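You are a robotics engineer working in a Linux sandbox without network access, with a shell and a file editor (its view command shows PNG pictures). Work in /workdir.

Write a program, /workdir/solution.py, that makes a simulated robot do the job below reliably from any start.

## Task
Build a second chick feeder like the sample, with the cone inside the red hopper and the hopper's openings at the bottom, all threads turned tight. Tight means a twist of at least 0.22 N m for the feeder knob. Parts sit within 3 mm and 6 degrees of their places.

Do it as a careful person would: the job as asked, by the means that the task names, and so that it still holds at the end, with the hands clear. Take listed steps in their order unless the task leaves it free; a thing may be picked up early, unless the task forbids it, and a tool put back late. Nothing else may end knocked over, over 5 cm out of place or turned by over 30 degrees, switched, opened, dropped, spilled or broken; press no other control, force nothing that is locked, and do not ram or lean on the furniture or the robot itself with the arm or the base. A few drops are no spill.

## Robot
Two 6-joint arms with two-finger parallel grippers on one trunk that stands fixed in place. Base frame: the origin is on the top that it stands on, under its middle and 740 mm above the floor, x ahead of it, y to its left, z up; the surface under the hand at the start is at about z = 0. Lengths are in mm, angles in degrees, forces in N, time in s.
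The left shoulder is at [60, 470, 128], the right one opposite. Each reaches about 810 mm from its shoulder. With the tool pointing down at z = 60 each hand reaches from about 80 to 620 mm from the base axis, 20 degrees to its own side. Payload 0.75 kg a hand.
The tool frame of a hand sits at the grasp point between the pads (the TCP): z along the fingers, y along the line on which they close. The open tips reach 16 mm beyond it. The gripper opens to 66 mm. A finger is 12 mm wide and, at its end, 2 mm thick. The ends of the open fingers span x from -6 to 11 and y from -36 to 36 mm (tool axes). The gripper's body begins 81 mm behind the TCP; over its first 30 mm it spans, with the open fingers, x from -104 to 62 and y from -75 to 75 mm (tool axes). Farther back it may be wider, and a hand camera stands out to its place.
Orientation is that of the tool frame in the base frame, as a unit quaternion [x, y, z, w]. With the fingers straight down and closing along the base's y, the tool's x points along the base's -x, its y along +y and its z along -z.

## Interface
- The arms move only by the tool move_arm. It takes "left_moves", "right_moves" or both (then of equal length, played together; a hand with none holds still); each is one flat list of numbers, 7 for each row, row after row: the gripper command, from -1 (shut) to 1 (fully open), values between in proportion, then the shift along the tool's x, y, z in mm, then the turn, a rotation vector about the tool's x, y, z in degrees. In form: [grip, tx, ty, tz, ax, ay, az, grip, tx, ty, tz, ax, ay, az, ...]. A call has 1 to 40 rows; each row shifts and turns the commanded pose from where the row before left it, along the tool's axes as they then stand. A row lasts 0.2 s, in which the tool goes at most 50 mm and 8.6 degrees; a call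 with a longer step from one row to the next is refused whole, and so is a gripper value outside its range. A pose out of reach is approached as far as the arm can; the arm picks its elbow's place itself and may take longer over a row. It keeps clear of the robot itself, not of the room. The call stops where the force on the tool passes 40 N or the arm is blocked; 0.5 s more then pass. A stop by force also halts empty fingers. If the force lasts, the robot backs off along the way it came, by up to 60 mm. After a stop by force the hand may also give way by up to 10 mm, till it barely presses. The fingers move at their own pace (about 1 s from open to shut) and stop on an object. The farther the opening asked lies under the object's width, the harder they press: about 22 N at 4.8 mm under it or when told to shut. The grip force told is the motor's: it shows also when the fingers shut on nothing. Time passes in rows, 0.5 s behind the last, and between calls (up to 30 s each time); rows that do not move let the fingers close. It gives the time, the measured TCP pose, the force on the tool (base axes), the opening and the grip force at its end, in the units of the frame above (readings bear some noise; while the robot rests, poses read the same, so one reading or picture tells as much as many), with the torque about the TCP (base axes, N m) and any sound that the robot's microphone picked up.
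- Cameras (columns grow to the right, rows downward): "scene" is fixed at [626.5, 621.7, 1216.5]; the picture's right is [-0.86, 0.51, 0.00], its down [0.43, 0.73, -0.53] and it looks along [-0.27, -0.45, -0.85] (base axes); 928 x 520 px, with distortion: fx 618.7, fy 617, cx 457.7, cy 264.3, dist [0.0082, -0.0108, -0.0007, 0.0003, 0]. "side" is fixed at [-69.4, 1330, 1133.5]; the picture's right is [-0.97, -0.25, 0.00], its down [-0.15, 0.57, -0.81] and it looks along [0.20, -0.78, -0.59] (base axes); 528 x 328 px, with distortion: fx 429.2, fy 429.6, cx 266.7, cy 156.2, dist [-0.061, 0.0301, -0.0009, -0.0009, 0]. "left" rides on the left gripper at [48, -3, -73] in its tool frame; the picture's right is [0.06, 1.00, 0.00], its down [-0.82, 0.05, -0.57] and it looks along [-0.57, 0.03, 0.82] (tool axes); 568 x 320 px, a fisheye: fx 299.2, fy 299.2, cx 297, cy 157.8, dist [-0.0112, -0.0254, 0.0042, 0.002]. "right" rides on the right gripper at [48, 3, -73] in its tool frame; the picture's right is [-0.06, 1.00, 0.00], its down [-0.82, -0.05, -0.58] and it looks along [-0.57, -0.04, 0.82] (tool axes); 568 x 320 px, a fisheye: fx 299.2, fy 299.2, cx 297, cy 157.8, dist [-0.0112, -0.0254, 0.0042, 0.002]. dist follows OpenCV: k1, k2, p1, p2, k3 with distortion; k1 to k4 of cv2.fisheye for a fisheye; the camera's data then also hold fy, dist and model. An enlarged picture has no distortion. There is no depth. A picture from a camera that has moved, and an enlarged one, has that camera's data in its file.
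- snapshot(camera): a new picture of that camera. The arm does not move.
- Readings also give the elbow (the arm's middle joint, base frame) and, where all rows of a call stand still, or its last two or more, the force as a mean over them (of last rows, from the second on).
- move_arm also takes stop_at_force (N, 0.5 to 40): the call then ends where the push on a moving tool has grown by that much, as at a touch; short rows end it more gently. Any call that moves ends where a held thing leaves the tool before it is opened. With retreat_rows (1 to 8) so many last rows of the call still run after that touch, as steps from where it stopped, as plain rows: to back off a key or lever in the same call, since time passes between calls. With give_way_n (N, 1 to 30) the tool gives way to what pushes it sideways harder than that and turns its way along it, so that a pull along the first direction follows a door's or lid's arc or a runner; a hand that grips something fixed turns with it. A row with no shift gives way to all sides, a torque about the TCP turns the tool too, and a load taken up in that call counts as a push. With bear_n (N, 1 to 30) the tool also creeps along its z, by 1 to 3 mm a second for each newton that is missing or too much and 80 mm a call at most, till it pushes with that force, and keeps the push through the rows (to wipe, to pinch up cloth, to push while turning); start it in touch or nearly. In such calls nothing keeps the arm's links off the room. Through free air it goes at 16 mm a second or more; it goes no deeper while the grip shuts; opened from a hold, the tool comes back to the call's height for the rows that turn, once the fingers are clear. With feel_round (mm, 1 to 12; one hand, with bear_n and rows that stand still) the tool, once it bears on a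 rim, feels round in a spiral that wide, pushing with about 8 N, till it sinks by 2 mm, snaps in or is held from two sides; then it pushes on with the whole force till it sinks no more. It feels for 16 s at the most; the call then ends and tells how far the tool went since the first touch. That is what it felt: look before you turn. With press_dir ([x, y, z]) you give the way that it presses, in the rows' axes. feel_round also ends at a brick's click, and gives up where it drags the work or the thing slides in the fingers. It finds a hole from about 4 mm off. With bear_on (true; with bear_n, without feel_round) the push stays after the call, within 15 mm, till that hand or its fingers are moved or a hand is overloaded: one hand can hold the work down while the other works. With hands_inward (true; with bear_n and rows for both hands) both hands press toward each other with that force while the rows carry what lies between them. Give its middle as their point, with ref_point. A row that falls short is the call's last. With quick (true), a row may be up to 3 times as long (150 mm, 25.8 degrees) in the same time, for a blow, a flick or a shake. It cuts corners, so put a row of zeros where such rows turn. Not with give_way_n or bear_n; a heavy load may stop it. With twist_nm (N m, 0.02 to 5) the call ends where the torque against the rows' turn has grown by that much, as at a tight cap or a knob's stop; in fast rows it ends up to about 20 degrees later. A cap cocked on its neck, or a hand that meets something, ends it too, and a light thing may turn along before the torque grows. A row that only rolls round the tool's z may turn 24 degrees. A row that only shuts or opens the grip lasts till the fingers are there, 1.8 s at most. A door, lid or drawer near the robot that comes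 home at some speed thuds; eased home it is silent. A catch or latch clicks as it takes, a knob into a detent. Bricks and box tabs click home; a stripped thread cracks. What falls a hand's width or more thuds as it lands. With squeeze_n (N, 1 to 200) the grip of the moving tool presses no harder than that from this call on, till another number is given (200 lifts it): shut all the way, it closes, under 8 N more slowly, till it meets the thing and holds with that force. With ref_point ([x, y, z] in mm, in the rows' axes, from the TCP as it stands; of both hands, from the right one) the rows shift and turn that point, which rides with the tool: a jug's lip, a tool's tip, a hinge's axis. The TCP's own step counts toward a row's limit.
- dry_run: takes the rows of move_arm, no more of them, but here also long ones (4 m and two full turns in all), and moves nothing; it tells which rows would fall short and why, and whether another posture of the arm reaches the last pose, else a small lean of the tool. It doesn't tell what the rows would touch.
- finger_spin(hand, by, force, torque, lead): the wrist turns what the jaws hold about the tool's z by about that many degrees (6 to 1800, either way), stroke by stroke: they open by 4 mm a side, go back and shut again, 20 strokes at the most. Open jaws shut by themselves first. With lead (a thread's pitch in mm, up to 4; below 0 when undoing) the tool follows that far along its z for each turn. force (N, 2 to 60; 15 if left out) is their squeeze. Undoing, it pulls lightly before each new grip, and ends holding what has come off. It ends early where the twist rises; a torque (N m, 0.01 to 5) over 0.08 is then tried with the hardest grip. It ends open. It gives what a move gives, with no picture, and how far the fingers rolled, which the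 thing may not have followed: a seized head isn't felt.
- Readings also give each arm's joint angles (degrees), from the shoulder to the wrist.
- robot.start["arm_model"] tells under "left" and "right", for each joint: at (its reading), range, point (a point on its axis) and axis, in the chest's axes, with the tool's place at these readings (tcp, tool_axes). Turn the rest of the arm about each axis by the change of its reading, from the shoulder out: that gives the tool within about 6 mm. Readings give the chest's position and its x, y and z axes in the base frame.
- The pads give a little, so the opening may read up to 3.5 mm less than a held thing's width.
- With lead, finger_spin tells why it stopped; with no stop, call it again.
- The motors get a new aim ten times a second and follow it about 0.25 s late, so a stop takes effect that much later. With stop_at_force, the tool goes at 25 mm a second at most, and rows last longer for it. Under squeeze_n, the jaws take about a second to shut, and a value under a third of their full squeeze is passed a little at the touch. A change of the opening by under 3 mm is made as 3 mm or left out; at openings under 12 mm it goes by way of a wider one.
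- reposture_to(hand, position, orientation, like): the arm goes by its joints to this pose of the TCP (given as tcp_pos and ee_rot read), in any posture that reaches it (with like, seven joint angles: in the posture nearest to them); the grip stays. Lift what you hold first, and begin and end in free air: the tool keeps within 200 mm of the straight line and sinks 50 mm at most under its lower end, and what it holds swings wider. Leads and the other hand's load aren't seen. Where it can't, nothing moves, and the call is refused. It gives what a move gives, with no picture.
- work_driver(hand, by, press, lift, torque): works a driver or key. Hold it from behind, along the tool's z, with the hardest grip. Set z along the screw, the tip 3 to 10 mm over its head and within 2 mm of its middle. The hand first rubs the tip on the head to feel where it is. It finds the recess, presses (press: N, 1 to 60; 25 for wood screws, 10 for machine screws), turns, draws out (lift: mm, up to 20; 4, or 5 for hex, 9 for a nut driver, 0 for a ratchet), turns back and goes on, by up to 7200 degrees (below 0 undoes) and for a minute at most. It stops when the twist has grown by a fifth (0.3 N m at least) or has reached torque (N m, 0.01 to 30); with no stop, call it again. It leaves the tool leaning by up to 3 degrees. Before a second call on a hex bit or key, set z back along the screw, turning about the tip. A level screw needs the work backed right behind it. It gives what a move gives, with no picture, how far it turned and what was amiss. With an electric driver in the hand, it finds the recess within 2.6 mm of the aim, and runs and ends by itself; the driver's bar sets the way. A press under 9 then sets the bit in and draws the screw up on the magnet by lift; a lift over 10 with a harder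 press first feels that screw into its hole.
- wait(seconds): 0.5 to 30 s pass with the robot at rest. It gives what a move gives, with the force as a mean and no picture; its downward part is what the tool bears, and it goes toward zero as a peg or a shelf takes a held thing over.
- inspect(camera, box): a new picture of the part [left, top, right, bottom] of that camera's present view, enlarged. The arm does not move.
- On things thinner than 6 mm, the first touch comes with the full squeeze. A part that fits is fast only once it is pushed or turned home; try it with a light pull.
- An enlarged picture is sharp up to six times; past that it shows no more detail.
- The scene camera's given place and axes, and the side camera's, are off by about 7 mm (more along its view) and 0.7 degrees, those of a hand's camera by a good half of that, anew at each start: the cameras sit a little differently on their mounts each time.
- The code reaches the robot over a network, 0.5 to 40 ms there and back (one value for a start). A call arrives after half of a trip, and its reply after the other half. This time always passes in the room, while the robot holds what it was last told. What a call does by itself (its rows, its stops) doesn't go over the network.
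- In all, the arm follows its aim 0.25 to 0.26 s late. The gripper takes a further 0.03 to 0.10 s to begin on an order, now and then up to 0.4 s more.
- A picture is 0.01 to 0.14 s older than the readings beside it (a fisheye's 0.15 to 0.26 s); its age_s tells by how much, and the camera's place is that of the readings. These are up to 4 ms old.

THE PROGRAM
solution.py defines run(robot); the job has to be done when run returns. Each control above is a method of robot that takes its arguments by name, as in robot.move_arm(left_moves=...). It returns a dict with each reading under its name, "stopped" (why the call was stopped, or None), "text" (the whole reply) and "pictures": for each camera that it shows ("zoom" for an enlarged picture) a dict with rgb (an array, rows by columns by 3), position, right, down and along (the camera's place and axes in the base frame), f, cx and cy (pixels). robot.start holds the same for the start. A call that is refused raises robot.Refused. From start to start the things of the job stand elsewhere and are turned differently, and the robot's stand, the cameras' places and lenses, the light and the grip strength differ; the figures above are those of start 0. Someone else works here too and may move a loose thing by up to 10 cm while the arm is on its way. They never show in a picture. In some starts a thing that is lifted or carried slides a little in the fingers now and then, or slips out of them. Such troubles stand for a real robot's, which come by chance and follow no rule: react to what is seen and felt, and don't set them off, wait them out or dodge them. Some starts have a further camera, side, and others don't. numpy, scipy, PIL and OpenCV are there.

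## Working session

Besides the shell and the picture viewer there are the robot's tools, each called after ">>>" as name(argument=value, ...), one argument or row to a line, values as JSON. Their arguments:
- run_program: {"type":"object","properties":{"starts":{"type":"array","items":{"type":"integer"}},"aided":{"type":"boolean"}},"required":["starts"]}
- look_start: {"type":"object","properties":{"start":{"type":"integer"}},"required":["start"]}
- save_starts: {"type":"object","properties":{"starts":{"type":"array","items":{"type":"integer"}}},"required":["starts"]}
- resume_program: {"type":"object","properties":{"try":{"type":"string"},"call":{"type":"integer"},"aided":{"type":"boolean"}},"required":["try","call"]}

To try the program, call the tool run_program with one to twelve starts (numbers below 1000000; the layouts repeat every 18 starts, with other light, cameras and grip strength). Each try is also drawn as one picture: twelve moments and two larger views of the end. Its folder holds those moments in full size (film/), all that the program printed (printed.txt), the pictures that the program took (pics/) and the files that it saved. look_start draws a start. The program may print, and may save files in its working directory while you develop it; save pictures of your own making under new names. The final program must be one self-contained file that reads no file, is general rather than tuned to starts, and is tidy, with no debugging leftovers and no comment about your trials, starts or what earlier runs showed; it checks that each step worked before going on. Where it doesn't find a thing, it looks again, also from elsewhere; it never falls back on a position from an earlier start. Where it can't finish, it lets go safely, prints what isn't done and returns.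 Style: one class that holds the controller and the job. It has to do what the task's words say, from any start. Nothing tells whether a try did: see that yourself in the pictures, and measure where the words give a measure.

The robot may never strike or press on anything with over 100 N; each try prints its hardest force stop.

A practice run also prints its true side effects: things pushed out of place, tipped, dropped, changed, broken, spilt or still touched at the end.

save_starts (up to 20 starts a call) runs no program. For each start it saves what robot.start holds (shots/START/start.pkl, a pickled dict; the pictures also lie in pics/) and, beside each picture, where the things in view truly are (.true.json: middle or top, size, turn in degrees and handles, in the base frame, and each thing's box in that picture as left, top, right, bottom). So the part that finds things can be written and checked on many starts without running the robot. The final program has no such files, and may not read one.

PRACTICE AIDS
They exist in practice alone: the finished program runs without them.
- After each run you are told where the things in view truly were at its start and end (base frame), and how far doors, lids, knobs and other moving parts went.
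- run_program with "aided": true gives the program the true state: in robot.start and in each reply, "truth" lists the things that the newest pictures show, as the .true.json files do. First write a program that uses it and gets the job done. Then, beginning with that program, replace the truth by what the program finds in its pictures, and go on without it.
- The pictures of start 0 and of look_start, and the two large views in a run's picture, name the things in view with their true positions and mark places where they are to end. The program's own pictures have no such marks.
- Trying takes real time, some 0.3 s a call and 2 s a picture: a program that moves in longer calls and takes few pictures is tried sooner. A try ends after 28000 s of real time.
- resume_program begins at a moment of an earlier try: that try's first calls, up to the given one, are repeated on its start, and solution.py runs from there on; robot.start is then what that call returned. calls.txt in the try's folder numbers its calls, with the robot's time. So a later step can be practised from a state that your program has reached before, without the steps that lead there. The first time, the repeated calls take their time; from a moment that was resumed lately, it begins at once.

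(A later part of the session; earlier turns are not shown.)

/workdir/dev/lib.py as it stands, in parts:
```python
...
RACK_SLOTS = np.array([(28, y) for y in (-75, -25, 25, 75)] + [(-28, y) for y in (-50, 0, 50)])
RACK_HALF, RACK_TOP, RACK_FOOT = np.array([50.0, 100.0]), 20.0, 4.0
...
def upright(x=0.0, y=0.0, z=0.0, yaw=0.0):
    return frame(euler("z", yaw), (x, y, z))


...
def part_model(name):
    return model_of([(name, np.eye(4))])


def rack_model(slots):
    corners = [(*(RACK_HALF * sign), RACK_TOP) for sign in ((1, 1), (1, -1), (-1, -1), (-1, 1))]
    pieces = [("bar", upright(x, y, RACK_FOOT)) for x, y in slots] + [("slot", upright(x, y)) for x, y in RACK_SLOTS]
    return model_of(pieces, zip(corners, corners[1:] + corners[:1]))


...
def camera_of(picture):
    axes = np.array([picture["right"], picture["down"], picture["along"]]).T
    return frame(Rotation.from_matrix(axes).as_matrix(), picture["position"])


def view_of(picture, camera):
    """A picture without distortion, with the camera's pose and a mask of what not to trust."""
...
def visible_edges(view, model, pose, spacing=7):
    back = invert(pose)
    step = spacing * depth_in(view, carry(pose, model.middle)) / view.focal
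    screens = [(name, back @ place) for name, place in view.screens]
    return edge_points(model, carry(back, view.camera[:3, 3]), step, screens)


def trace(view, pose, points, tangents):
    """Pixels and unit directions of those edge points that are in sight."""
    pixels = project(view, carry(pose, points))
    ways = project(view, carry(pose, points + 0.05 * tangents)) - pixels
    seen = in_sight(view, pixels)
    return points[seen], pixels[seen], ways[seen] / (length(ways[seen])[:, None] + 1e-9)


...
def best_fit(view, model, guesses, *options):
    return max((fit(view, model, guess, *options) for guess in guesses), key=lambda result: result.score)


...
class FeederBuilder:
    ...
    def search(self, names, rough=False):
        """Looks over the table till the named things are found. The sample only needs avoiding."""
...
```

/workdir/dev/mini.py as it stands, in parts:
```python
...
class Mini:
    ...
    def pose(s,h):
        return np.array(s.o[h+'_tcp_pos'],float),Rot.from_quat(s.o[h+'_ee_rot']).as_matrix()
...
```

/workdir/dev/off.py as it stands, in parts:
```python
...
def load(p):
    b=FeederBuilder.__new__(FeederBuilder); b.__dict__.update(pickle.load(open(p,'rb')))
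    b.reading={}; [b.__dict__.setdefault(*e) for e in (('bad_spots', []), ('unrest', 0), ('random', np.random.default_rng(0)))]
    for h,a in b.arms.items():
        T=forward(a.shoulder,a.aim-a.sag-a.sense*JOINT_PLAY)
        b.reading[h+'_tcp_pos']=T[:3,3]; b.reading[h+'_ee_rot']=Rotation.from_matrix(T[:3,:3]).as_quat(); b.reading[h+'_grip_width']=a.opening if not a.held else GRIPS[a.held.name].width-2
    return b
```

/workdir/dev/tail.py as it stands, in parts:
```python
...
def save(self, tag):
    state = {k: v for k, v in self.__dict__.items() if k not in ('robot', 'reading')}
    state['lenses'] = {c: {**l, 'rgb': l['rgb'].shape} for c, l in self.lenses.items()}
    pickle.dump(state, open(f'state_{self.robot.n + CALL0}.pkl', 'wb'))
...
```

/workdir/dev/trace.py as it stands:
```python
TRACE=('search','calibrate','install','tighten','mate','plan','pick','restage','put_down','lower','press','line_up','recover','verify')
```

View /workdir/v/m.png

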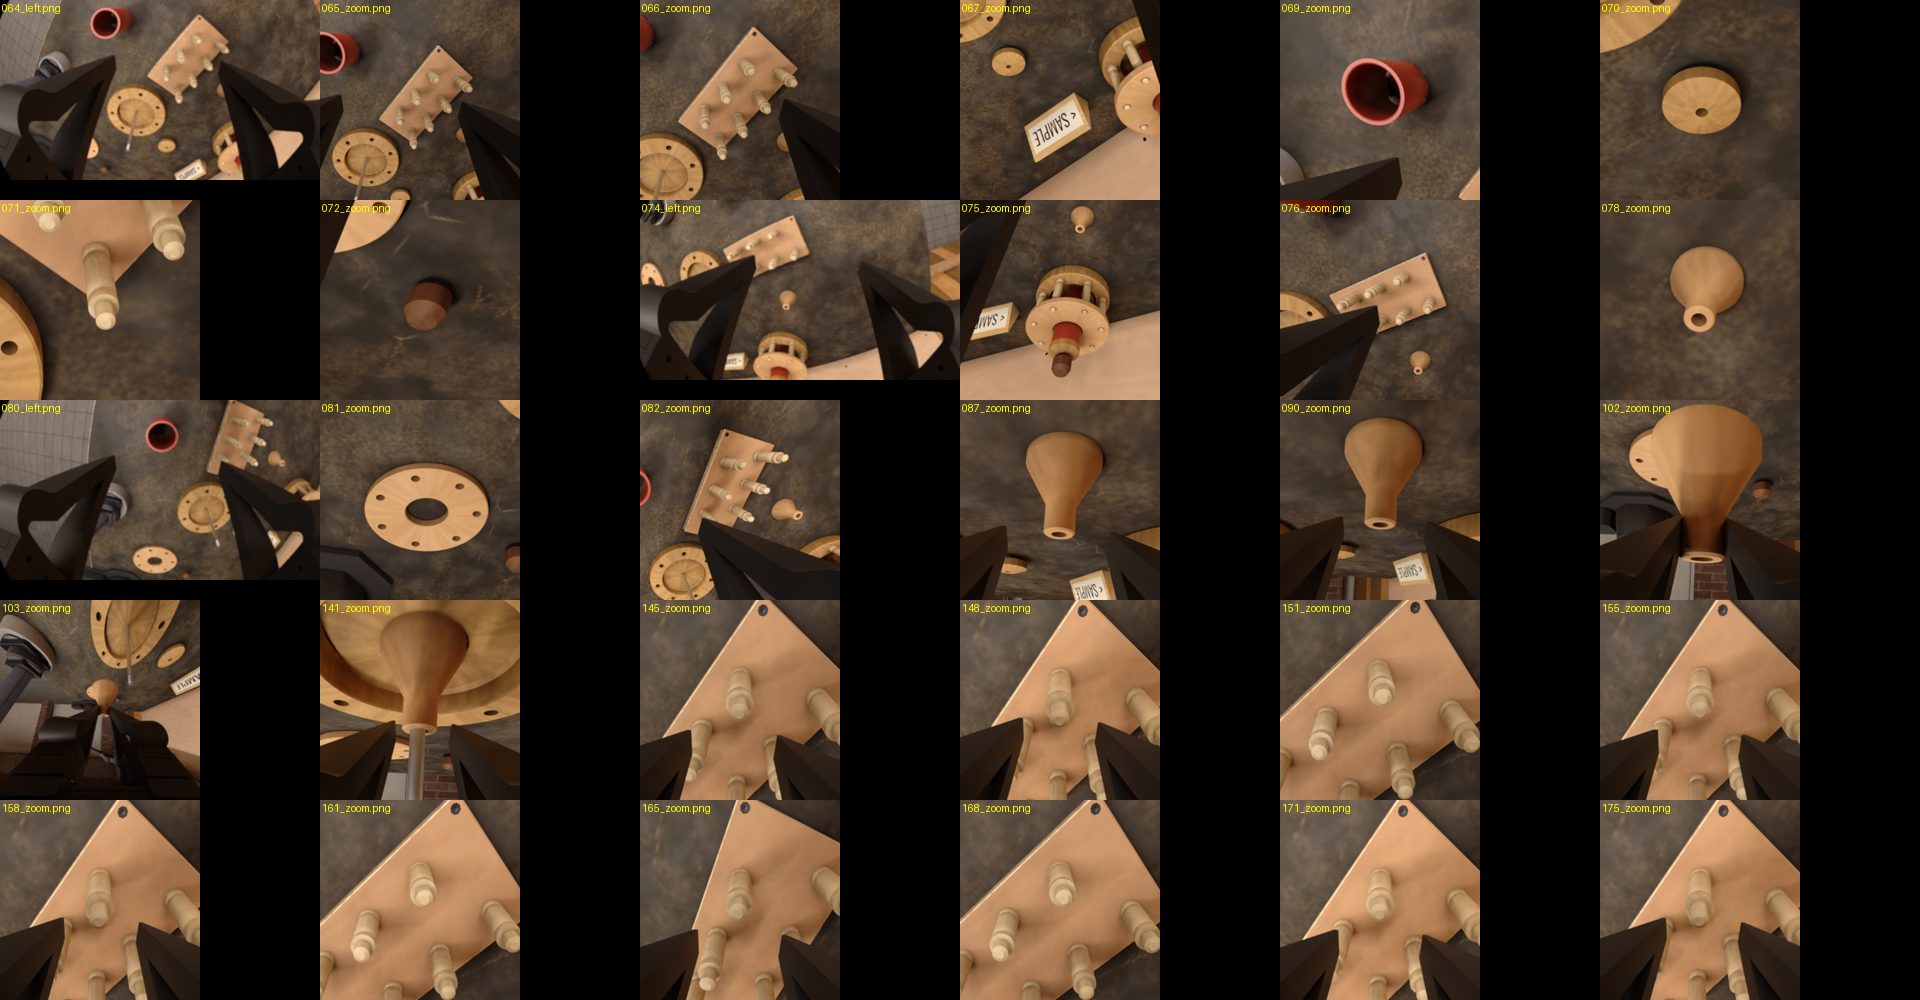

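```bash
cd /workdir; cat src/b_vision.py
```

```text
# ------------------------------------------------------------------------------------ vision

DIRECTIONS, MARGIN = 16, 54  # the number of edge maps, and the cells that are added round each


def model_of(pieces, lines=()):
    """A rigid group of parts, each (name, pose in the group), and of straight edges."""
    tops = [carry(pose, (0, 0, SOLIDS[name].height if name != "dish" else 56)) for name, pose in pieces]
    feet = [pose[:3, 3] for _, pose in pieces]
    middle = np.mean(tops + feet if pieces else np.reshape(lines, (-1, 3)), axis=0)
    return SimpleNamespace(pieces=list(pieces), lines=list(lines), middle=middle)


def part_model(name):
    return model_of([(name, np.eye(4))])


def rack_model(slots):
    corners = [(*(RACK_HALF * sign), RACK_TOP) for sign in ((1, 1), (1, -1), (-1, -1), (-1, 1))]
    pieces = [("bar", upright(x, y, RACK_FOOT)) for x, y in slots] + [("slot", upright(x, y)) for x, y in RACK_SLOTS]
    return model_of(pieces, zip(corners, corners[1:] + corners[:1]))


def feeder_model():
    stack = [(name, upright(z=SEAT[name])) for name in ("ring", "tube", "lid", "knob")]
    return model_of([("dish", np.eye(4))] + stack)


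def finger_model(opening):
    edge = np.array([(13.8, 21.2, -29), (5, 1.3, 16), (5, -0.2, 16), (-5, -0.2, 16), (-21.5, 4.4, -29)])
    sides = [(edge + (0, opening / 2, 0)) * (1, side, 1) for side in (1, -1)]
    return model_of([], [(side[i], side[i + 1]) for side in sides for i in (0, 2, 3)])


def distort(lens, rays):
    """Pixels of a raw picture for rays given as (x / z, y / z)."""
    matrix = np.array([[lens["f"], 0, lens["cx"]], [0, lens.get("fy", lens["f"]), lens["cy"]], [0, 0, 1]])
    terms = np.array(lens.get("dist", np.zeros(5)), float)
    rays = np.asarray(rays, float).reshape(-1, 2)
    if lens.get("model") == "fisheye":
        return cv2.fisheye.distortPoints(rays[None], matrix, terms)[0]
    return cv2.projectPoints(np.c_[rays, np.ones(len(rays))], np.zeros(3), np.zeros(3), matrix, terms)[0][:, 0]


def camera_of(picture):
    axes = np.array([picture["right"], picture["down"], picture["along"]]).T
    return frame(Rotation.from_matrix(axes).as_matrix(), picture["position"])


def view_of(picture, camera):
    """A picture without distortion, with the camera's pose and a mask of what not to trust."""
    rgb, focal, centre = picture["rgb"], picture["f"], np.array([picture["cx"], picture["cy"]])
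    blind = np.zeros(rgb.shape[:2], np.uint8)
    if np.any(picture.get("dist", 0)):
        size = np.array(rgb.shape[1::-1]) * (1.4 if picture.get("model") == "fisheye" else 1.0)
        columns, rows = size.astype(int)
        centre = size / 2
        grid = np.stack(np.meshgrid(np.arange(columns), np.arange(rows)), -1)
        source = distort(picture, (grid - centre) / focal).reshape(rows, columns, 2).astype(np.float32)
        blind = ((source < 1) | (source > np.array(rgb.shape[1::-1]) - 2)).any(2).astype(np.uint8)
        rgb = cv2.remap(rgb, source, None, cv2.INTER_CUBIC, borderMode=cv2.BORDER_REPLICATE)
    image = cv2.GaussianBlur(rgb.astype(np.float32) / 255, (0, 0), 0.8)
    return SimpleNamespace(image=image, camera=camera, focal=focal, centre=centre, blind=blind,
                           screens=[], explained=[], maps={}, tints={})


def altered(view, **changes):
    return SimpleNamespace(**{**vars(view), **changes})


def project(view, points):
    local = (points - view.camera[:3, 3]) @ view.camera[:3, :3]
    return view.centre + view.focal * local[..., :2] / np.maximum(local[..., 2:], 1)


def depth_in(view, point):
    return max((point - view.camera[:3, 3]) @ view.camera[:3, 2], 30)


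def blot_out(view, points):
    """Masks the convex outline of the points."""
    ahead = (points - view.camera[:3, 3]) @ view.camera[:3, 2] > 8
    if ahead.sum() > 2:
        hull = cv2.convexHull(np.clip(project(view, points[ahead]), -8000, 8000).astype(np.int32))
        cv2.fillConvexPoly(view.blind, hull, 1)
        cv2.polylines(view.blind, [hull], True, 1, 2 * int(view.focal / 120) + 3)


def in_sight(view, pixels):
    rows, columns = view.blind.shape
    inside = (pixels > 3).all(-1) & (pixels < (columns - 4, rows - 4)).all(-1)
    inside[inside] = view.blind[pixels[inside][:, 1].astype(int), pixels[inside][:, 0].astype(int)] == 0
    return inside


def screened(profile, points, eye, margin=0.6):
    """Tells for each point whether the solid of revolution hides it from the eye."""
    span = length(eye - points)[:, None]
    ray = (eye - points) / span
    x, y, z = points.T[..., None]
    dx, dy, dz = ray.T[..., None]
    low, high = profile[:-1], profile[1:]
    flat = np.abs(high[:, 1] - low[:, 1]) < 1e-6
    reach = (low[flat, 1] - z) / np.where(np.abs(dz) < 1e-9, 1e-9, dz)
    radius = np.hypot(x + reach * dx, y + reach * dy)
    inner, outer = np.sort([low[flat, 0], high[flat, 0]], axis=0)
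    hidden = ((reach > margin) & (reach < span) & (radius >= inner) & (radius < outer)).any(1)
    low, rise = low[~flat], (high - low)[~flat]
    slope = rise[:, 0] / rise[:, 1]
    level = low[:, 0] + slope * (z - low[:, 1])
    a = dx * dx + dy * dy - (slope * dz)**2
    b = x * dx + y * dy - level * slope * dz
    square = b * b - a * (x * x + y * y - level**2)
    for sign in (1, -1):
        reach = (-b + sign * np.sqrt(np.maximum(square, 0))) / np.where(np.abs(a) < 1e-9, 1e-9, a)
        share = (z + reach * dz - low[:, 1]) / rise[:, 1]
        hidden |= ((square > 1e-3) & (reach > margin) & (reach < span) & (share >= 0) & (share <= 1)).any(1)
    return hidden


def outline(part, eye, step):
    """Points and tangents on the rims and side contours of a part, as seen from the eye."""
    rims = sorted({0, 1, *part.rims}) if eye[2] < 0 else part.rims
    circles = [(0, 0, z, radius) for radius, z in part.profile[rims] if radius]
    circles += [(x, y, *part.sockets) for x, y in SOCKETS] if part.sockets else []
    points, tangents = [], []
    for x, y, z, radius in circles:
        count = int(np.clip(2 * np.pi * radius / step, 8, 160))
        angle = (np.arange(count) + 0.37) * 2 * np.pi / count
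        points.append(np.c_[x + radius * np.cos(angle), y + radius * np.sin(angle), z + 0 * angle])
        tangents.append(np.c_[-np.sin(angle), np.cos(angle), 0 * angle])
    for low, rise in zip(part.profile[:-1], np.diff(part.profile, axis=0)):
        if rise[1] < 2.4:
            continue
        cosine = (low[0] + rise[0] * (eye[2] - low[1]) / rise[1]) / max(length(eye[:2]), 1e-6)
        if abs(cosine) > 0.98:
            continue
        count = int(np.clip(length(rise) / step, 1, 40))
        radius, z = (low + rise * (np.arange(count)[:, None] + 0.5) / count).T
        for angle in np.arctan2(eye[1], eye[0]) + np.arccos(cosine) * np.array([1, -1]):
            points.append(np.c_[radius * np.cos(angle), radius * np.sin(angle), z])
            along = np.array([rise[0] * np.cos(angle), rise[0] * np.sin(angle), rise[1]])
            tangents.append(np.tile(along / length(rise), (count, 1)))
    return np.vstack(points), np.vstack(tangents)


def edge_points(model, eye, step, screens=()):
    """Points and tangents on the model's edges that the eye can see, in the model's frame."""
    points, tangents = [], []
    for name, pose in model.pieces:
        if SOLIDS[name].rims:
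            on_part, along = outline(SOLIDS[name], carry(invert(pose), eye), step)
            points.append(carry(pose, on_part))
            tangents.append(along @ pose[:3, :3].T)
    for start, end in np.array(model.lines, float):
        count = int(length(end - start) / step) + 1
        points.append(start + (end - start) * (np.arange(count)[:, None] + 0.5) / count)
        tangents.append(np.tile((end - start) / length(end - start), (count, 1)))
    points, tangents = np.vstack(points), np.vstack(tangents)
    for name, pose in model.pieces + list(screens):
        back = invert(pose)
        seen = ~screened(SOLIDS[name].profile, carry(back, points), carry(back, eye))
        points, tangents = points[seen], tangents[seen]
    return points, tangents


def visible_edges(view, model, pose, spacing=7):
    back = invert(pose)
    step = spacing * depth_in(view, carry(pose, model.middle)) / view.focal
    screens = [(name, back @ place) for name, place in view.screens]
    return edge_points(model, carry(back, view.camera[:3, 3]), step, screens)


def trace(view, pose, points, tangents):
    """Pixels and unit directions of those edge points that are in sight."""
    pixels = project(view, carry(pose, points))
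    ways = project(view, carry(pose, points + 0.05 * tangents)) - pixels
    seen = in_sight(view, pixels)
    return points[seen], pixels[seen], ways[seen] / (length(ways[seen])[:, None] + 1e-9)


def edges_across(view, pixels, ways, reach):
    """Offsets and strengths (0 to 1) of the picture's edges on short lines across the given ones."""
    normals = np.c_[-ways[:, 1], ways[:, 0]]
    steps = np.arange(-reach - 2, reach + 3, dtype=np.float32)
    colours = 0
    for along in (-2, 0, 2):
        spots = ((pixels + along * ways)[:, None] + steps[:, None] * normals[:, None]).astype(np.float32)
        colours = colours + cv2.remap(view.image, spots, None, cv2.INTER_LINEAR,
                                      borderMode=cv2.BORDER_REPLICATE) / 3
    change = length(colours[:, 2:] - colours[:, :-2]) / 2
    before, here, after = change[:, :-2], change[:, 1:-1], change[:, 2:]
    offsets = steps[2:-2] + np.clip(0.5 * (before - after) / np.minimum(before - 2 * here + after, -1e-9), -0.5, 0.5)
    contrast = here / (2 * np.sqrt(colours[:, 2:-2].mean(2) + 0.01))
    strengths = np.where((here >= before) & (here > after), np.clip((contrast - 0.008) / 0.024, 0, 1), 0)
    return normals, offsets, strengths


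def align(view, model, edges, pose, prior, doubt, reaches):
    """Draws the model's edges onto the picture's, held to the prior pose as firmly as doubt says."""
    stiffness = 1 / np.r_[doubt[:3], np.radians(doubt[3:])]**2
    axes, eye = view.camera[:3, :3], view.camera[:3, 3]
    for reach in reaches:
        points, pixels, ways = trace(view, pose, *edges)
        if len(points) < max(12, 0.15 * len(edges[0])):
            return SimpleNamespace(pose=pose, score=0.0, spread=None)
        normals, offsets, strengths = edges_across(view, pixels, ways, reach)
        rows = np.arange(len(points))
        for scale in (reach / 2, reach / 3, max(reach / 5, 0.7)):
            places, middle = carry(pose, points), carry(pose, model.middle)
            misses = offsets - ((project(view, places) - pixels) * normals).sum(1)[:, None]
            weights = strengths / (1 + (misses / scale)**2)**2
            best = weights.argmax(1)
            misses, weights = misses[rows, best], weights[rows, best] * 0.25 / scale**2
            local = (places - eye) @ axes
            slopes = np.c_[normals, -(normals * local[:, :2]).sum(1) / local[:, 2]]
            slopes = slopes * (view.focal / local[:, 2:]) @ axes.T
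            jacobian = np.c_[slopes, np.cross(places - middle, slopes)]
            pull = np.r_[carry(prior, model.middle) - middle,
                         np.radians(vector_of(prior[:3, :3] @ pose[:3, :3].T))]
            firmness = (jacobian * weights[:, None]).T @ jacobian + np.diag(stiffness)
            step = np.linalg.solve(firmness, jacobian.T @ (weights * misses) + pull * stiffness)
            pose = nudged(pose, model.middle, step)
    tolerance = max(1.3, 0.3 * view.focal / depth_in(view, middle))
    good = (np.abs(misses) < tolerance) * np.minimum(3 * strengths[rows, best], 1)
    return SimpleNamespace(pose=pose, score=good.mean(), spread=np.linalg.inv(firmness) * len(points))


def nudged(pose, middle, step):
    axes = Rotation.from_rotvec(step[3:]).as_matrix() @ pose[:3, :3]
    return frame(axes, carry(pose, middle) + step[:3] - axes @ middle)


def cells_of(pixels, ways, shrink):
    """(column, row, direction) of edge points in the edge maps."""
    directions = np.round(np.arctan2(ways[:, 1], ways[:, 0]) * DIRECTIONS / np.pi) % DIRECTIONS
    return np.c_[np.round((pixels + 0.5) / shrink - 0.5) + MARGIN, directions].astype(int).tolist()


def edge_maps(view, shrink):
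    """How clearly an edge runs in each direction, at a reduced size; zero where it is masked or explained."""
    if shrink not in view.maps:
        image, blind = (cv2.resize(layer, None, fx=1 / shrink, fy=1 / shrink, interpolation=cv2.INTER_AREA)
                        for layer in (np.sqrt(view.image + 0.004), view.blind))
        across, down = (cv2.Sobel(image, cv2.CV_32F, *order) / 8 * (blind == 0)[..., None]
                        for order in ((1, 0), (0, 1)))
        ways = [toward(angle)[:2].tolist() for angle in np.arange(DIRECTIONS) * 180 / DIRECTIONS]
        maps = [length(down * c - across * s) - length(across * c + down * s) for c, s in ways]
        maps = np.array([np.pad(np.clip(each, -0.02, 0.04), MARGIN) for each in maps])
        for model, pose in view.explained:
            edges = visible_edges(altered(view, screens=[]), model, pose, 1.5 * shrink)
            for x, y, direction in cells_of(*trace(view, pose, *edges)[1:], shrink):
                maps[np.arange(direction - 2, direction + 3) % DIRECTIONS, y - 1:y + 2, x - 1:x + 2] = 0
        view.maps[shrink] = maps
    return view.maps[shrink]


def best_shifts(view, model, pose, span, level, spacing=10):
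    """(votes, pose) for the two shifts, by up to span across the view or along the table, that match best."""
    middle = carry(pose, model.middle)
    depth = depth_in(view, middle)
    edges = visible_edges(view, model, pose, spacing)
    _, pixels, ways = trace(view, pose, *edges)
    shrink = max(1, int(span * view.focal / depth / 25))
    cells = int(span * view.focal / depth / shrink) + 1
    maps, votes = edge_maps(view, shrink), np.zeros((2 * cells + 1,) * 2, np.float32)
    for x, y, direction in cells_of(pixels, ways, shrink):
        votes += maps[direction, y - cells:y + cells + 1, x - cells:x + cells + 1]
    peaks = np.argwhere(votes == cv2.dilate(votes, np.ones((5, 5))))
    shifts = []
    for y, x in peaks[np.argsort(-votes[tuple(peaks.T)])[:2]]:
        place = middle + view.camera[:3, :2] @ (x - cells, y - cells) * shrink * depth / view.focal
        ray = place - view.camera[:3, 3]
        if level and ray[2] < -0.25 * length(ray):
            place = place + ray * (middle[2] - place[2]) / ray[2]
        shifts.append((votes[y, x] / np.sqrt(len(edges[0]) + len(pixels) + 1), moved(pose, place - middle)))
    return shifts


def fit(view, model, guess, doubt, span=0.0, turns=(0,)):
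    """The model's pose in the view, with the share of its edges that the picture bears out."""
    doubt = np.array(doubt, float)
    results = []
    shifts = best_shifts(view, model, guess, span, doubt[2] < 4) if span else []
    for start in [guess] + [pose for _, pose in shifts]:
        for turn in turns:
            prior, pose = guess @ upright(yaw=turn), start @ upright(yaw=turn)
            results.append((align(view, model, visible_edges(view, model, pose), pose, prior, doubt,
                                  (24, 16, 10, 6, 4, 3)), prior))
    best, prior = max(results, key=lambda result: result[0].score)
    if best.spread is None:
        return best
    edges = visible_edges(view, model, best.pose)
    best = align(view, model, edges, best.pose, prior, doubt, (5, 3, 3))
    random, idle = np.random.default_rng(0), 0
    while idle < 8 and best.spread is not None:
        step = np.linalg.cholesky(best.spread) @ random.normal(size=6) * random.uniform(0.5, 2)
        trial = align(view, model, edges, nudged(best.pose, model.middle, step), prior, doubt, (8, 5, 3, 3))
        idle = 0 if trial.score > best.score + 0.02 else idle + 1
        best = max(best, trial, key=lambda result: result.score)
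    return best


def best_fit(view, model, guesses, *options):
    return max((fit(view, model, guess, *options) for guess in guesses), key=lambda result: result.score)


def silhouette(model, eye, gap):
    """Pairs of points in the model's frame that the eye sees on the model and just beside it."""
    if model.lines:
        rim = np.vstack([np.linspace(a, b, 9)[1:-1] for a, b in model.lines]) * (1, 1, 0)
        outward = np.sign(rim) * (np.abs(rim) > np.r_[RACK_HALF - 0.1, 1])
        return rim - 7 * outward + (0, 0, RACK_TOP), rim + 20 * outward + (0, 0, RACK_TOP / 2)

    def covered(points):
        behind = points + 3 * (points - eye)
        return np.any([screened(SOLIDS[name].profile, carry(invert(pose), behind), carry(invert(pose), eye))
                       for name, pose in model.pieces], axis=0)

    points, tangents = edge_points(model, eye, max(SOLIDS[name].radius for name, _ in model.pieces) / 4.5)
    normals = np.cross(tangents, points - eye)
    normals *= gap / length(normals)[:, None]
    on, beside = np.vstack([points + normals, points - normals]), np.vstack([points - normals, points + normals])
    border = covered(on) & ~covered(beside)
    on, beside = on[border], beside[border]
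    core = (0.25 * on + 0.75 * model.middle)[::2]
    return np.vstack([on, core[covered(core)]]), np.vstack([beside, beside[::2][covered(core)]])


def tint_of(view, colour):
    """A map on which a part of that colour stands about 1 or more above the table."""
    if colour not in view.tints:
        image = view.image + 0.02
        redness = cv2.GaussianBlur(np.log(image[..., 0] / image[..., 1]), (0, 0), 0.8)
        view.tints = {"wood": np.log(image.sum(2)) / 0.45, "red": redness / 0.5, "brown": redness / 0.2}
    return view.tints[colour]


def contrast(view, tint, on, beside, least_seen=0.8):
    """How well pairs of points, along the last but one axis, show a part against the table."""
    pixels = project(view, np.stack([on, beside]))
    seen = in_sight(view, pixels).all(0)
    x, y = np.moveaxis(np.where(seen[..., None], pixels + 0.5, 0).astype(int), -1, 0)
    steps = np.clip(tint[y[0], x[0]] - tint[y[1], x[1]], -0.5, 1)
    return (steps * seen).sum(-1) / np.maximum(seen.sum(-1), least_seen * max(seen.shape[-1], 1))


def stands_out(view, model, pose, colour, least_seen=0.8):
    on, beside = silhouette(model, carry(invert(pose), view.camera[:3, 3]), 2.5)
    return contrast(view, tint_of(view, colour), carry(pose, on), carry(pose, beside), least_seen)


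def spot(view, model, colour, places):
    """The likeliest poses, best first, for the model standing upright at one of the places."""
    tint, eye = tint_of(view, colour), view.camera[:3, 3]
    places = places[in_sight(view, project(view, places + model.middle * (0, 0, 1)))]
    toward = eye - places
    bands = (length(toward[:, :2]) / 50).astype(int)
    gap = 8 if model.lines else 1.5 + max(SOLIDS[name].radius for name, _ in model.pieces) / 14
    found = []
    for band in np.unique(bands):
        here = places[bands == band]
        pairs = np.stack(silhouette(model, np.array([50 * band + 25, 0, eye[2]]), gap))
        facing = np.arctan2(eye[1] - here[:, 1], eye[0] - here[:, 0])
        for yaws in [a + 0 * facing for a in np.radians(range(0, 180, 8))] if model.lines else [facing]:
            axes = Rotation.from_euler("z", yaws[:, None]).as_matrix().transpose(0, 2, 1)
            kept = np.arange(len(here))
            for stride, least in ((pairs.shape[1] // 7 + 1, 0.3), (1, 0.5)):
                scores = contrast(view, tint, *(pairs[:, None, ::stride] @ axes[kept] + here[kept, None]))
                kept, scores = kept[scores > least], scores[scores > least]
            found += [(score, *here[i, :2], np.degrees(yaws[i])) for score, i in zip(scores, kept)]
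    poses = []
    for score, x, y, yaw in sorted(found, reverse=True):
        if all(length(pose[:2, 3] - (x, y)) > 10 * gap for _, pose in poses):
            poses.append((score, upright(x, y, 0, yaw)))
    return poses[:3]


def resting_poses(name):
    """The ways in which a part may rest with its middle over the origin: standing first, then lying."""
    model, poses = part_model(name), [np.eye(4)]
    for lean in LYING_LEANS.get(name, ()):
        count = int((48 if name in ("bar", "ring", "tube") else 18) * np.sin(np.radians(lean))) + 1
        for yaw in np.arange(count) * 360 / count:
            pose = frame(euler("ZY", [yaw, lean])) @ frame(position=-model.middle)
            poses.append(moved(pose, (0, 0, -carry(pose, solid_points(name))[:, 2].min())))
    return poses


def caught_poses(name):
    """The ways in which a part may be caught over its seat; the tube leans on the rod, its foot in the ring."""
    if name != "tube":
        return [upright(z=6)]
    leaning = [frame(euler("ZY", [yaw, 40]), (0, 0, 90) - 23 * toward(yaw)) for yaw in range(0, 360, 20)]
    return [upright(z=z) for z in (78, 42, 6)] + leaning


def foot_evidence(view, name, pose):
    """How much the view speaks for the part's foot being where the pose has it."""
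    radius, height, slack, neutral = FOOT_MARKS[name]
    around = np.array([toward(angle) for angle in range(0, 360, 4)])
    points = radius * around + (0, 0, height)
    seen = ~screened(SOLIDS[name].profile, points, carry(invert(pose), view.camera[:3, 3]), 2.2)
    _, pixels, ways = trace(view, pose, points[seen], np.cross((0, 0, 1), around)[seen])
    if len(pixels) < 3:
        return 0.0
    strengths = edges_across(view, pixels, ways, int(slack * view.focal / depth_in(view, pose[:3, 3])) + 2)[2]
    return (len(pixels) / len(points))**2 * (strengths.max(1).mean() - neutral)


def is_reversed(view, name, pose):
    """Whether a part whose outline is alike at both ends has its foot at the pose's top."""
    return name in FOOT_MARKS and (foot_evidence(view, name, pose @ end_over_end(name))
                                   > foot_evidence(view, name, pose) + 0.004)


def share_in_sight(view, model, pose):
    """How much of the model's outline is neither hidden nor masked nor outside the picture."""
    whole = visible_edges(altered(view, screens=[]), model, pose)[0]
    return len(trace(view, pose, *visible_edges(view, model, pose))[0]) / max(len(whole), 1)


def patches(view, name):
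    """Places on the table where the picture has a patch of the part's colour and of about its size."""
    part, eye = SOLIDS[name], view.camera[:3, 3]
    tint = tint_of(view, part.colour)
    tint = np.where(view.blind, 0, tint - np.percentile(tint[view.blind == 0], 30))
    levels = np.clip(80 + 40 * tint, 0, 255).astype(np.uint8)
    marked = cv2.subtract(levels, cv2.medianBlur(levels, 121)) > 32
    marked = cv2.morphologyEx(marked.astype(np.uint8), cv2.MORPH_OPEN, np.ones((5, 5)))
    _, _, stats, centres = cv2.connectedComponentsWithStats(marked)
    rays = np.c_[(centres[1:] - view.centre) / view.focal, np.ones(len(centres) - 1)] @ view.camera[:3, :3].T
    depths = (part.radius - eye[2]) / np.minimum(rays[:, 2], -0.01)
    sizes = stats[1:, cv2.CC_STAT_AREA] * (depths / view.focal)**2 / (2 * part.radius * part.height)
    return ((eye + depths[:, None] * rays) * (1, 1, 0))[(sizes > 0.15) & (sizes < 2.5)]


def colour_at(view, name, pose):
    """How far the picture, where it would show the part, stands above the table in the part's colour or in redness."""
    model = part_model(name)
    pixels = project(view, carry(pose, 0.7 * visible_edges(view, model, pose)[0] + 0.3 * model.middle))
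    x, y = pixels[in_sight(view, pixels)].astype(int).T
    if not len(x):
        return 0.0
    tints = [tint_of(view, colour) for colour in {SOLIDS[name].colour, "red" if name == "tube" else "brown"}]
    return max(np.median(tint[y, x]) - np.percentile(tint[view.blind == 0][::20], 25) for tint in tints)


def spot_anyhow(view, name, places, is_possible):
    """The likeliest poses, best first, for a part that stands or lies within about 35 mm of one of the places."""
    model, rests, unscreened = part_model(name), resting_poses(name), altered(view, screens=[])

    def likeliest(scored, count, shift, turn):
        poses = []
        for _, pose in sorted(scored, key=lambda entry: -entry[0])[:400]:
            alike = any(length(carry(pose, model.middle) - carry(other, model.middle)) < shift
                        and pose[:3, 2] @ other[:3, 2] >= np.cos(np.radians(turn)) for other in poses)
            if len(poses) < count and not alike and is_possible(view, name, pose) and colour_at(view, name, pose) > 0.7:
                poses.append(pose)
        return poses

    step = max(2.5, SOLIDS[name].radius / 12)
    shifts = [shift for place in places for rest in rests for shift in
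              best_shifts(unscreened, model, moved(rest, place), 35, True, step * view.focal / depth_in(view, place))]
    results = [fit(view, model, guess, ANYHOW, 0, TURNS.get(name, (0,)))
               for guess in likeliest(shifts, min(6 * len(places), 30), 8, 25)]
    return likeliest([(trust_in(view, name, found), found.pose) for found in results
                      if trust_in(view, name, found) > 0.62], 3, 20, 180)


def trust_in(view, name, found):
    """The score of a fit, less for a part that is largely hidden."""
    return found.score - 0.25 * (1 - share_in_sight(view, part_model(name), found.pose))
```

```bash
cd /workdir; cat dev/x3.py; cat dev/build.py; ls dev
```

```text
TRACE=('search','sidestep','bars_are_seated','give_up','calibrate','install','tighten','mate','plan','pick','confirm','put_aside','restage','put_down','advance','seat','find','look_at_seat','look_at_rack','find_fallen','is_seated','watch','regrip','twist_home')
def instrument():
    f=FeederBuilder.roll
    def g(self,hand,angle,**k):
        r=f(self,hand,angle,**k)
        if self.arms[hand].held and self.arms[hand].held.name=='knob' and self.width(hand)<36: log('     roll',round(angle),'z',self.tool(hand)[2,3],'M',self.reading[hand+'_moment'][2],'F',self.push(hand),'w',self.width(hand))
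        return r
    FeederBuilder.roll=g
def experiment(b):
    instrument()
    b.build()
"""usage: build.py final | build.py EXPERIMENT.py [state.pkl]"""
import sys,glob,base64,re
src=''.join(open(f).read() for f in sorted(glob.glob('/workdir/src/*.py')))
open('/workdir/dev/lib.py','w').write(src)
if sys.argv[1]=='final': out=src
else:
    state=base64.b64encode(open(sys.argv[2],'rb').read()).decode() if len(sys.argv)>2 else ''
    call0=int(re.findall(r'state_(\d+)',sys.argv[2])[0]) if state else 0
    out=src+f'\nSTATE={state!r}\nCALL0={call0}\n'+open('/workdir/dev/trace.py').read()+open('/workdir/dev/'+sys.argv[1]).read()+open('/workdir/dev/tail.py').read()
compile(out,'solution.py','exec'); open('/workdir/solution.py','w').write(out)
L
build.py
c1.py
c2.py
c3.py
c4.py
c5.py
c6.py
c7.py
c8.py
d2.py
d3.py
d4.py
dims.py
ds.py
ds1.pkl
dsm.py
e1.py
e10.py
e11.py
e12.py
e13.py
e14.py
e15.py
e16.py
e17.py
e18.py
e19.py
e2.py
e20.py
e21.py
e22.py
e23.py
e24.py
e25.py
e3.py
e4.py
e5.py
e6.py
e7.py
e8.py
e9.py
ed.py
f1.py
fits.py
h1.py
h2.py
k1.py
kin.py
lib.py
m1.py
m1.txt
m2.py
m2.txt
m3.py
mc.py
mc_d.txt
mc_m.txt
mini.py
mk9.py
mont.py
o1.txt
o2.txt
off.py
p1.py
p2.py
pics.py
pk.py
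s1.py
s2.py
s3.py
s4.py
smoke.py
src_028
src_037
src_040
src_046
src_047
src_049
src_055
stat.py
tail.py
trace.py
v1.py
v2.py
v3.py
v4.py
vis.py
x1.py
x10.py
x11.py
x2.py
x3.py
x4.py
x5.py
x6.py
x7.py
x8.py
x9.py
```

```bash
cd /workdir; cat dev/off.py | head -60; cat runs/056_start119/pics/148_zoom.json; echo; grep -n "RACK_\|\"bar\"\|\"slot\"" src/a_head.py; grep -n "def model" -A12 src/*.py
```

```text
import sys,pickle; sys.path.insert(0,'/workdir/dev')
from lib import *
np.set_printoptions(suppress=True,precision=1,linewidth=200)
def load(p):
    b=FeederBuilder.__new__(FeederBuilder); b.__dict__.update(pickle.load(open(p,'rb')))
    b.reading={}; [b.__dict__.setdefault(*e) for e in (('bad_spots', []), ('unrest', 0), ('random', np.random.default_rng(0)))]
    for h,a in b.arms.items():
        T=forward(a.shoulder,a.aim-a.sag-a.sense*JOINT_PLAY)
        b.reading[h+'_tcp_pos']=T[:3,3]; b.reading[h+'_ee_rot']=Rotation.from_matrix(T[:3,:3]).as_quat(); b.reading[h+'_grip_width']=a.opening if not a.held else GRIPS[a.held.name].width-2
    return b
{"position": [226.7, 333.8, 202.4], "right": [0.7654, 0.6433, -0.0163], "down": [0.5307, -0.6168, 0.5813], "along": [0.3639, -0.4536, -0.8136], "f": 668.8, "cx": 281.0, "cy": 468.9, "age_s": 0.204}
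35:RACK_SLOTS = np.array([(28, y) for y in (-75, -25, 25, 75)] + [(-28, y) for y in (-50, 0, 50)])
36:RACK_HALF, RACK_TOP, RACK_FOOT = np.array([50.0, 100.0]), 20.0, 4.0
48:    "bar": solid([(0, 0), (2.5, 0), (5, 2.5), (5, 16), (8, 16), (8, 23), (7, 24), (8, 25), (8, 69),
59:    "slot": solid([(0, 0), (9, 0), (9, RACK_TOP - 0.5), (0, RACK_TOP - 0.5)], None),
63:SEAT = {"cone": 10.5, "bar": 12.0, "ring": 90.0, "tube": 10.5, "lid": 128.5, "knob": 151.0}
64:ENTRY = {"cone": 165.0, "bar": 28.0, "ring": 106.0, "tube": 102.0, "lid": 165.0, "knob": 165.0}
68:LYING_LEANS = {"bar": (90, 80), "cone": (108, 25, 50, 80, 135), "ring": (13, 27, 41, 55), "tube": (90, 20, 40, 70),
81:    "bar": SimpleNamespace(width=16, opening=32, height=62, asides=(0,), tilts=(0, 12, 24, 34)),
91:WIDEST_AT = {"bar": (32,), "cone": (3,), "tube": (62, 17)}
94:LEAST_ROOM = {"cone": 3, "bar": 3, "ring": -2, "tube": 3, "lid": 3, "knob": 3}
96:ORDER = ["cone"] + ["bar"] * 7 + ["ring", "tube", "lid", "knob"]
288:    steps = {"dish": [(85, 0, 28, 54), (85, 0, 11), (4, 11, 165)], "bar": [(8, 0, 78), (5, 78, 94)],
296:    return [column(carry(pose, (x, y, 0)), radius, 0, RACK_TOP) for x, y, radius in discs]
348:    shallower = 2.5 if name == "bar" else 0  # else the fingertips would meet the table
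src/b_vision.py:6:def model_of(pieces, lines=()):
src/b_vision.py-7-    """A rigid group of parts, each (name, pose in the group), and of straight edges."""
src/b_vision.py-8-    tops = [carry(pose, (0, 0, SOLIDS[name].height if name != "dish" else 56)) for name, pose in pieces]
src/b_vision.py-9-    feet = [pose[:3, 3] for _, pose in pieces]
src/b_vision.py-10-    middle = np.mean(tops + feet if pieces else np.reshape(lines, (-1, 3)), axis=0)
src/b_vision.py-11-    return SimpleNamespace(pieces=list(pieces), lines=list(lines), middle=middle)
src/b_vision.py-12-
src/b_vision.py-13-
src/b_vision.py-14-def part_model(name):
src/b_vision.py-15-    return model_of([(name, np.eye(4))])
src/b_vision.py-16-
src/b_vision.py-17-
src/b_vision.py-18-def rack_model(slots):
--
src/c_motion.py:70:    def model(self, name):
src/c_motion.py-71-        if name == "dish":
src/c_motion.py-72-            return model_of([("dish", np.eye(4))] + self.fitted)
src/c_motion.py-73-        if name == "rack":
src/c_motion.py-74-            return rack_model(self.slots)
src/c_motion.py-75-        return feeder_model() if name == "sample" else part_model(name)
src/c_motion.py-76-
src/c_motion.py-77-    def pieces(self, without=None):
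src/c_motion.py-78-        """(name, pose) of all that stands on the table, but for the part at the pose `without`."""
src/c_motion.py-79-        pieces = [(name, pose @ place) for thing, pose in self.things.items() if pose is not without
src/c_motion.py-80-                  for name, place in self.model(thing).pieces]
src/c_motion.py-81-        return [(name, pose) for name, pose in pieces if without is None or not np.allclose(pose, without)]
src/c_motion.py-82-
```

```bash
cd /workdir; cat dev/trace.py; cat dev/tail.py; ls runs | tr '\n' ' '
```

```text
TRACE=('search','calibrate','install','tighten','mate','plan','pick','restage','put_down','lower','press','line_up','recover','verify')

# ===== development only
import pickle, time, traceback, base64, sys
np.set_printoptions(suppress=True, precision=2, linewidth=220)
LOG = open('log.txt', 'w')
T0 = time.time()
def log(*a):
    print(*[round(float(x), 2) if isinstance(x, (float, np.floating)) else x for x in a], file=LOG, flush=True)
def P(T): return f"{T[:3,3].round(1)} yaw {yaw_of(T):.1f} lean {lean_of(T):.1f}"
_fit = best_fit; NPIC = [0]; LAST = [None]
QUIET = [0]
def best_fit(view, model, guesses, *options):
    r = _fit(view, model, guesses, *options); guess = guesses[0]
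    if QUIET[0]: return r
    name = '+'.join(sorted({n for n, _ in model.pieces})) or 'fingers'
    im = np.clip(view.image * 255, 0, 255).astype(np.uint8); im[view.blind > 0] = im[view.blind > 0] * 0.75 + (0, 0, 30)
    pts, px, ways = trace(view, r.pose, *visible_edges(view, model, r.pose))
    for p in px: cv2.circle(im, (int(p[0] * 16), int(p[1] * 16)), 14, (0, 255, 0), -1, cv2.LINE_AA, 4)
    NPIC[0] += 1; cv2.putText(im, f'{NPIC[0]} {name} {r.score:.2f}', (4, 22), 0, 0.7, (0, 255, 255), 2)
    cv2.imwrite(f'fit{NPIC[0]:03d}.jpg', im[..., ::-1], [cv2.IMWRITE_JPEG_QUALITY, 88])
    log(f'   fit{NPIC[0]}', name, f'{r.score:.2f} n{len(px)}', P(r.pose), 'd', (carry(r.pose, model.middle) - carry(guess, model.middle)).round(1))
    return r
_rev = is_reversed
def is_reversed(view, name, pose):
    r = _rev(view, name, pose)
    if name in FOOT_MARKS: log('   reversed?', r, f'{foot_evidence(view, name, pose):.3f} {foot_evidence(view, name, pose @ end_over_end(name)):.3f}', P(pose))
    return r
_anyhow = spot_anyhow
def spot_anyhow(view, name, places, ok):
    QUIET[0] = 1; t = time.process_time(); r = _anyhow(view, name, places, ok); QUIET[0] = 0
    im = np.clip(view.image * 255, 0, 255).astype(np.uint8)
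    NPIC[0] += 1; pickle.dump(({**view.__dict__, 'image': im.copy(), 'maps': {}, 'tints': {}}, name, places), open(f'view{NPIC[0]:03d}.pkl', 'wb'))
    for k, f in list(enumerate(r[:4]))[::-1]:
        for p in trace(view, f, *visible_edges(view, part_model(name), f, 3))[1]: cv2.circle(im, (int(p[0]), int(p[1])), 0, [(0, 255, 0), (255, 255, 0), (255, 0, 0), (255, 0, 255)][k], -1)
    cv2.putText(im, f'{NPIC[0]} {name} ', (4, 22), 0, 0.7, (0, 255, 255), 2)
    cv2.imwrite(f'fit{NPIC[0]:03d}.jpg', im[..., ::-1], [cv2.IMWRITE_JPEG_QUALITY, 92])
    log(f'   anyhow{NPIC[0]}', name, f'{time.process_time() - t:.0f}s', *[f'{carry(f, part_model(name).middle).round(0)}' for f in r[:4]])
    return r
class Spy:
    def __init__(s, robot): s.r = robot; s.n = 0; s.start = robot.start; s.Refused = robot.Refused; s.truth = robot.start.get('truth', [])
    def __getattr__(s, k):
        def call(**a):
            s.n += 1; o = getattr(s.r, k)(**a)
            if o.get('truth'): s.truth = o['truth']
            if o.get('stopped'): log('   STOPPED', k, o['stopped'])
            for line in o['text'].split('\n'):
                if any(w in line.lower() for w in ('sound', 'heard', 'click', 'thud', 'crack', 'short')): log('   TEXT', s.n, line[:200])
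            if k in ('finger_spin',): log('   SPIN', a, [l for l in o['text'].split('\n') if not l.startswith(('left_', 'right_', 'chest', 'truth'))][:6])
            return o
        return call
def traced(cls, name):
    f = getattr(cls, name)
    def g(self, *a, **k):
        show = lambda x: (x[:3,3].round(0) if isinstance(x, np.ndarray) and x.shape == (4, 4) else x if isinstance(x, (str, int, float, list)) and len(str(x)) < 80 else '')
        log(f'[{self.robot.n} t{self.reading["clock"]:.0f}]', name, *[show(x) for x in a])
        if name == 'pick': t = a[1]; log('    take', t.hand, P(t.pose), 'tilt', round((180 - lean_of(t.grip)) * np.sign(t.grip[0, 2] + 1e-9)), 'h', round(carry(t.grip, (0, 0, PINCH))[2]), 'w', width_in(a[0], t.grip), 'room', t.room, 'merit', t.merit)
        if name in SAVE: save(self, name)
        try: r = f(self, *a, **k)
        except (Setback, RuntimeError) as e: log('   RAISED', name, e); raise
        if name == 'pick': state(self, a[1].hand, '->')
        elif name in ('advance', 'seat', 'regrip'): state(self, a[0], f'-> {r if r is None else round(r,1)}')
        elif name == 'plan' and r: log('   ->', r.hand, 'tilt', 180 - lean_of(r.grip), 'aside', r.grip[1, 3], 'short', r.short, 'merit', r.merit, 'head', r.heading)
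        elif name in ('find_fallen', 'find_standing', 'confirm') and r: log('   ->', name, round(r.score, 2), P(r.pose))
        elif isinstance(r, (bool, np.bool_, float)) and not (r is True or r is np.True_): log('   ->', name, r)
        return r
    setattr(cls, name, g)
def state(b, h, tag=''):
    a = b.arms[h]; log('   ', tag, 'tool', b.tool(h)[:3, 3].round(1), 'F', np.array(b.reading[h + '_ft_force']), 'w', b.width(h), *(['part', P(b.tool(h) @ a.held.pose)] if a.held else []))
def save(self, tag):
    state = {k: v for k, v in self.__dict__.items() if k not in ('robot', 'reading')}
    state['lenses'] = {c: {**l, 'rgb': l['rgb'].shape} for c, l in self.lenses.items()}
    pickle.dump(state, open(f'state_{self.robot.n + CALL0}.pkl', 'wb'))
SAVE = ('install', 'tighten', 'mate', 'find', 'restage')
for n in TRACE:
    if hasattr(FeederBuilder, n): traced(FeederBuilder, n)
def report(b):
    for h, a in b.arms.items(): log(h, 'offsets', a.offsets, 'mount', (a.mount[:3, 3] - a.given_mount[:3, 3]))
    for n, T in b.things.items(): log(n, P(T))
def run(robot):
    spy = Spy(robot)
    if STATE:
        b = FeederBuilder.__new__(FeederBuilder); b.__dict__.update(pickle.loads(base64.b64decode(STATE))); b.robot = spy
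        b.lenses = {c: {**l, 'rgb': np.zeros(l['rgb'], np.uint8)} for c, l in b.lenses.items()}
        b.__dict__.setdefault('surveyed', True); b.__dict__.setdefault('last_places', {}); [b.__dict__.setdefault(*e) for e in (('bad_spots', []), ('unrest', 0), ('random', np.random.default_rng(0)), ('dish_is_placed', bool(b.fitted)))]; b.slots = [list(map(int, s)) for s in b.slots]
        FeederBuilder.survey = lambda self: None
        b.reading = robot.start if 'left_tcp_pos' in robot.start else robot.wait(seconds=0.5)
        for a in b.arms.values():
            if a.seen_mount is a.given_mount: a.seen_mount = a.given_mount.copy()
    else: b = FeederBuilder(spy)
    try: experiment(b)
    except Exception:
        log(traceback.format_exc()); print(traceback.format_exc()[-400:])
    report(b); save(b, 'end'); log('calls', spy.n, 'cpu', time.process_time(), 'wall', time.time() - T0)
002_start1 003_start10 004_start4 005_start4 006_start4 007_start14 007_start16 007_start22 008_start14 008_start16 009_start14 009_start35 010_start18 010_start19 010_start31 010_start33 011_start22 011_start33 012_start32 013_start18 013_start32 014_start32 015_start32 016_start32 017_start32 018_start32 019_start32 020_start32 021_start32 022_start32 023_start32 024_start32 025_start32 026_start32 027_start32 028_start36 028_start37 028_start38 028_start39 028_start40 028_start41 028_start42 028_start43 028_start44 028_start45 028_start46 028_start47 030_start37 030_start41 030_start48 030_start49 031_start37 032_start37 033_start37 034_start37 036_start49 037_start38 037_start47 037_start50 037_start51 037_start52 037_start53 037_start66 037_start67 038_start54 038_start55 038_start56 038_start57 039_start54 039_start55 039_start56 039_start57 040_start58 040_start59 040_start60 040_start61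 040_start62 040_start63 040_start64 040_start65 040_start68 040_start69 040_start70 040_start71 041_start0 041_start11 041_start12 041_start13 041_start15 041_start2 041_start3 041_start5 041_start6 041_start7 041_start8 041_start9 042_start100 042_start101 042_start102 042_start103 043_start8 044_start3 045_start3 046_start1 046_start10 046_start11 046_start13 046_start14 046_start16 046_start17 046_start2 046_start4 046_start6 046_start7 046_start9 047_start72 047_start73 047_start74 047_start75 047_start76 047_start77 047_start78 047_start79 047_start80 047_start81 047_start82 047_start83 048_start1 048_start10 048_start11 048_start13 048_start16 048_start4 048_start7 048_start9 049_start1 049_start10 049_start11 049_start13 049_start16 049_start4 049_start7 049_start9 050_start0 050_start11 050_start12 050_start14 050_start15 050_start16 050_start2 050_start3 050_start4 050_start5 050_start6 050_start8 051_start5 052_start14 053_start14 054_start15 055_start104 055_start105 055_start106 055_start107 055_start108 055_start109 055_start110 055_start111 055_start112 055_start113 055_start114 055_start115 056_start116 056_start117 056_start118 056_start119 056_start120 056_start121 056_start122 056_start123 056_start124 056_start125 056_start126 056_start127 
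```

```bash
cd /workdir; cat > dev/r1.py <<'E'
import sys,json; sys.path.insert(0,'/workdir/dev')
from lib import *
from PIL import Image
np.set_printoptions(suppress=True,precision=2,linewidth=200)
def pic(p):
    d=json.load(open(p+'.json')); d['rgb']=np.array(Image.open(p+'.png').convert('RGB')); return d
rack=upright(285,250,0,0); M=rack_model(RACK_SLOTS.tolist())
ims=[]
for n in (145,148,151,155,158,161,165,168,171,175):
    d=pic(f'runs/056_start119/pics/{n}_zoom'); v=view_of(d,camera_of(d))
    dark=cv2.morphologyEx((v.image.sum(2)<0.36).astype(np.uint8),cv2.MORPH_OPEN,np.ones((9,9)))
    dark[:v.image.shape[0]//2]=0
    v.blind=cv2.dilate(dark,np.ones((13,13)))
    f=best_fit(v,M,[rack],(25,25,15,4,4,5),25)
    bar=f.pose@upright(-28,50,RACK_FOOT)
    v.screens=[(a,f.pose@b) for a,b in M.pieces if not (a=='bar' and np.allclose(f.pose@b,bar))]
    g=best_fit(v,part_model('bar'),[bar],(6,6,1.2,1,1,1),5)
    print(n,v.image.shape,'rack',round(f.score,2),f.pose[:3,3],'bar',round(g.score,2),g.pose[:3,3]-bar[:3,3])
    im=np.clip(v.image*255,0,255).astype(np.uint8)
    for p in trace(v,g.pose,*visible_edges(v,part_model('bar'),g.pose))[1]: cv2.circle(im,(int(p[0]*16),int(p[1]*16)),10,(0,255,0),-1,cv2.LINE_AA,4)
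    ims.append(cv2.resize(im,(480,480)))
    if n in (148,165): ims.append(cv2.resize(d['rgb'],(480,480)))
Image.fromarray(np.vstack([np.hstack(ims[i:i+4]) for i in (0,4,8)])).save('v/m.png')
E
python3 dev/r1.py
echo; for r in runs/04[0-7]_start*/log.txt; do python3 - $r <<'E'
import sys,re
L=open(sys.argv[1]).read().split('\n'); s=[];inpick=False
for l in L:
    if re.match(r'\[\d+ t\d+\] ',l): inpick=bool(re.search(r'\] pick bar',l))
    m=re.match(r'\s+fit\d+ bar (\d\.\d+)',l)
    if m and inpick: s.append(float(m.group(1)))
if s: print(sys.argv[1].split('/')[1][:12].replace('_start',':'),min(s),sorted(s)[len(s)//2],end=' | ')
E
done
```

```text
145 (568, 568, 3) rack 0.66 [287.07 244.47  -2.12] bar 0.63 [ 0.73 -0.74 -0.21]
148 (568, 568, 3) rack 0.59 [287.36 244.54  -2.01] bar 0.54 [ 0.78 -0.81 -0.39]
151 (568, 568, 3) rack 0.73 [287.83 244.48  -1.83] bar 0.75 [ 0.83 -0.3  -0.38]
155 (568, 568, 3) rack 0.62 [287.32 244.5   -2.39] bar 0.58 [ 0.54 -0.65 -0.29]
158 (568, 568, 3) rack 0.62 [287.45 244.55  -2.15] bar 0.49 [ 0.8  -0.84 -0.37]
161 (568, 568, 3) rack 0.73 [287.79 244.4   -1.75] bar 0.72 [ 0.93 -0.35 -0.33]
165 (568, 568, 3) rack 0.63 [287.02 244.14  -2.13] bar 0.55 [ 0.44 -0.92  0.03]
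168 (568, 568, 3) rack 0.72 [287.84 244.64  -1.71] bar 0.73 [ 0.87 -0.36 -0.37]
171 (568, 568, 3) rack 0.58 [287.42 244.5   -2.13] bar 0.64 [ 0.76 -0.79 -0.29]
175 (568, 568, 3) rack 0.59 [287.45 244.39  -1.77] bar 0.51 [ 0.97 -0.91 -0.31]
```

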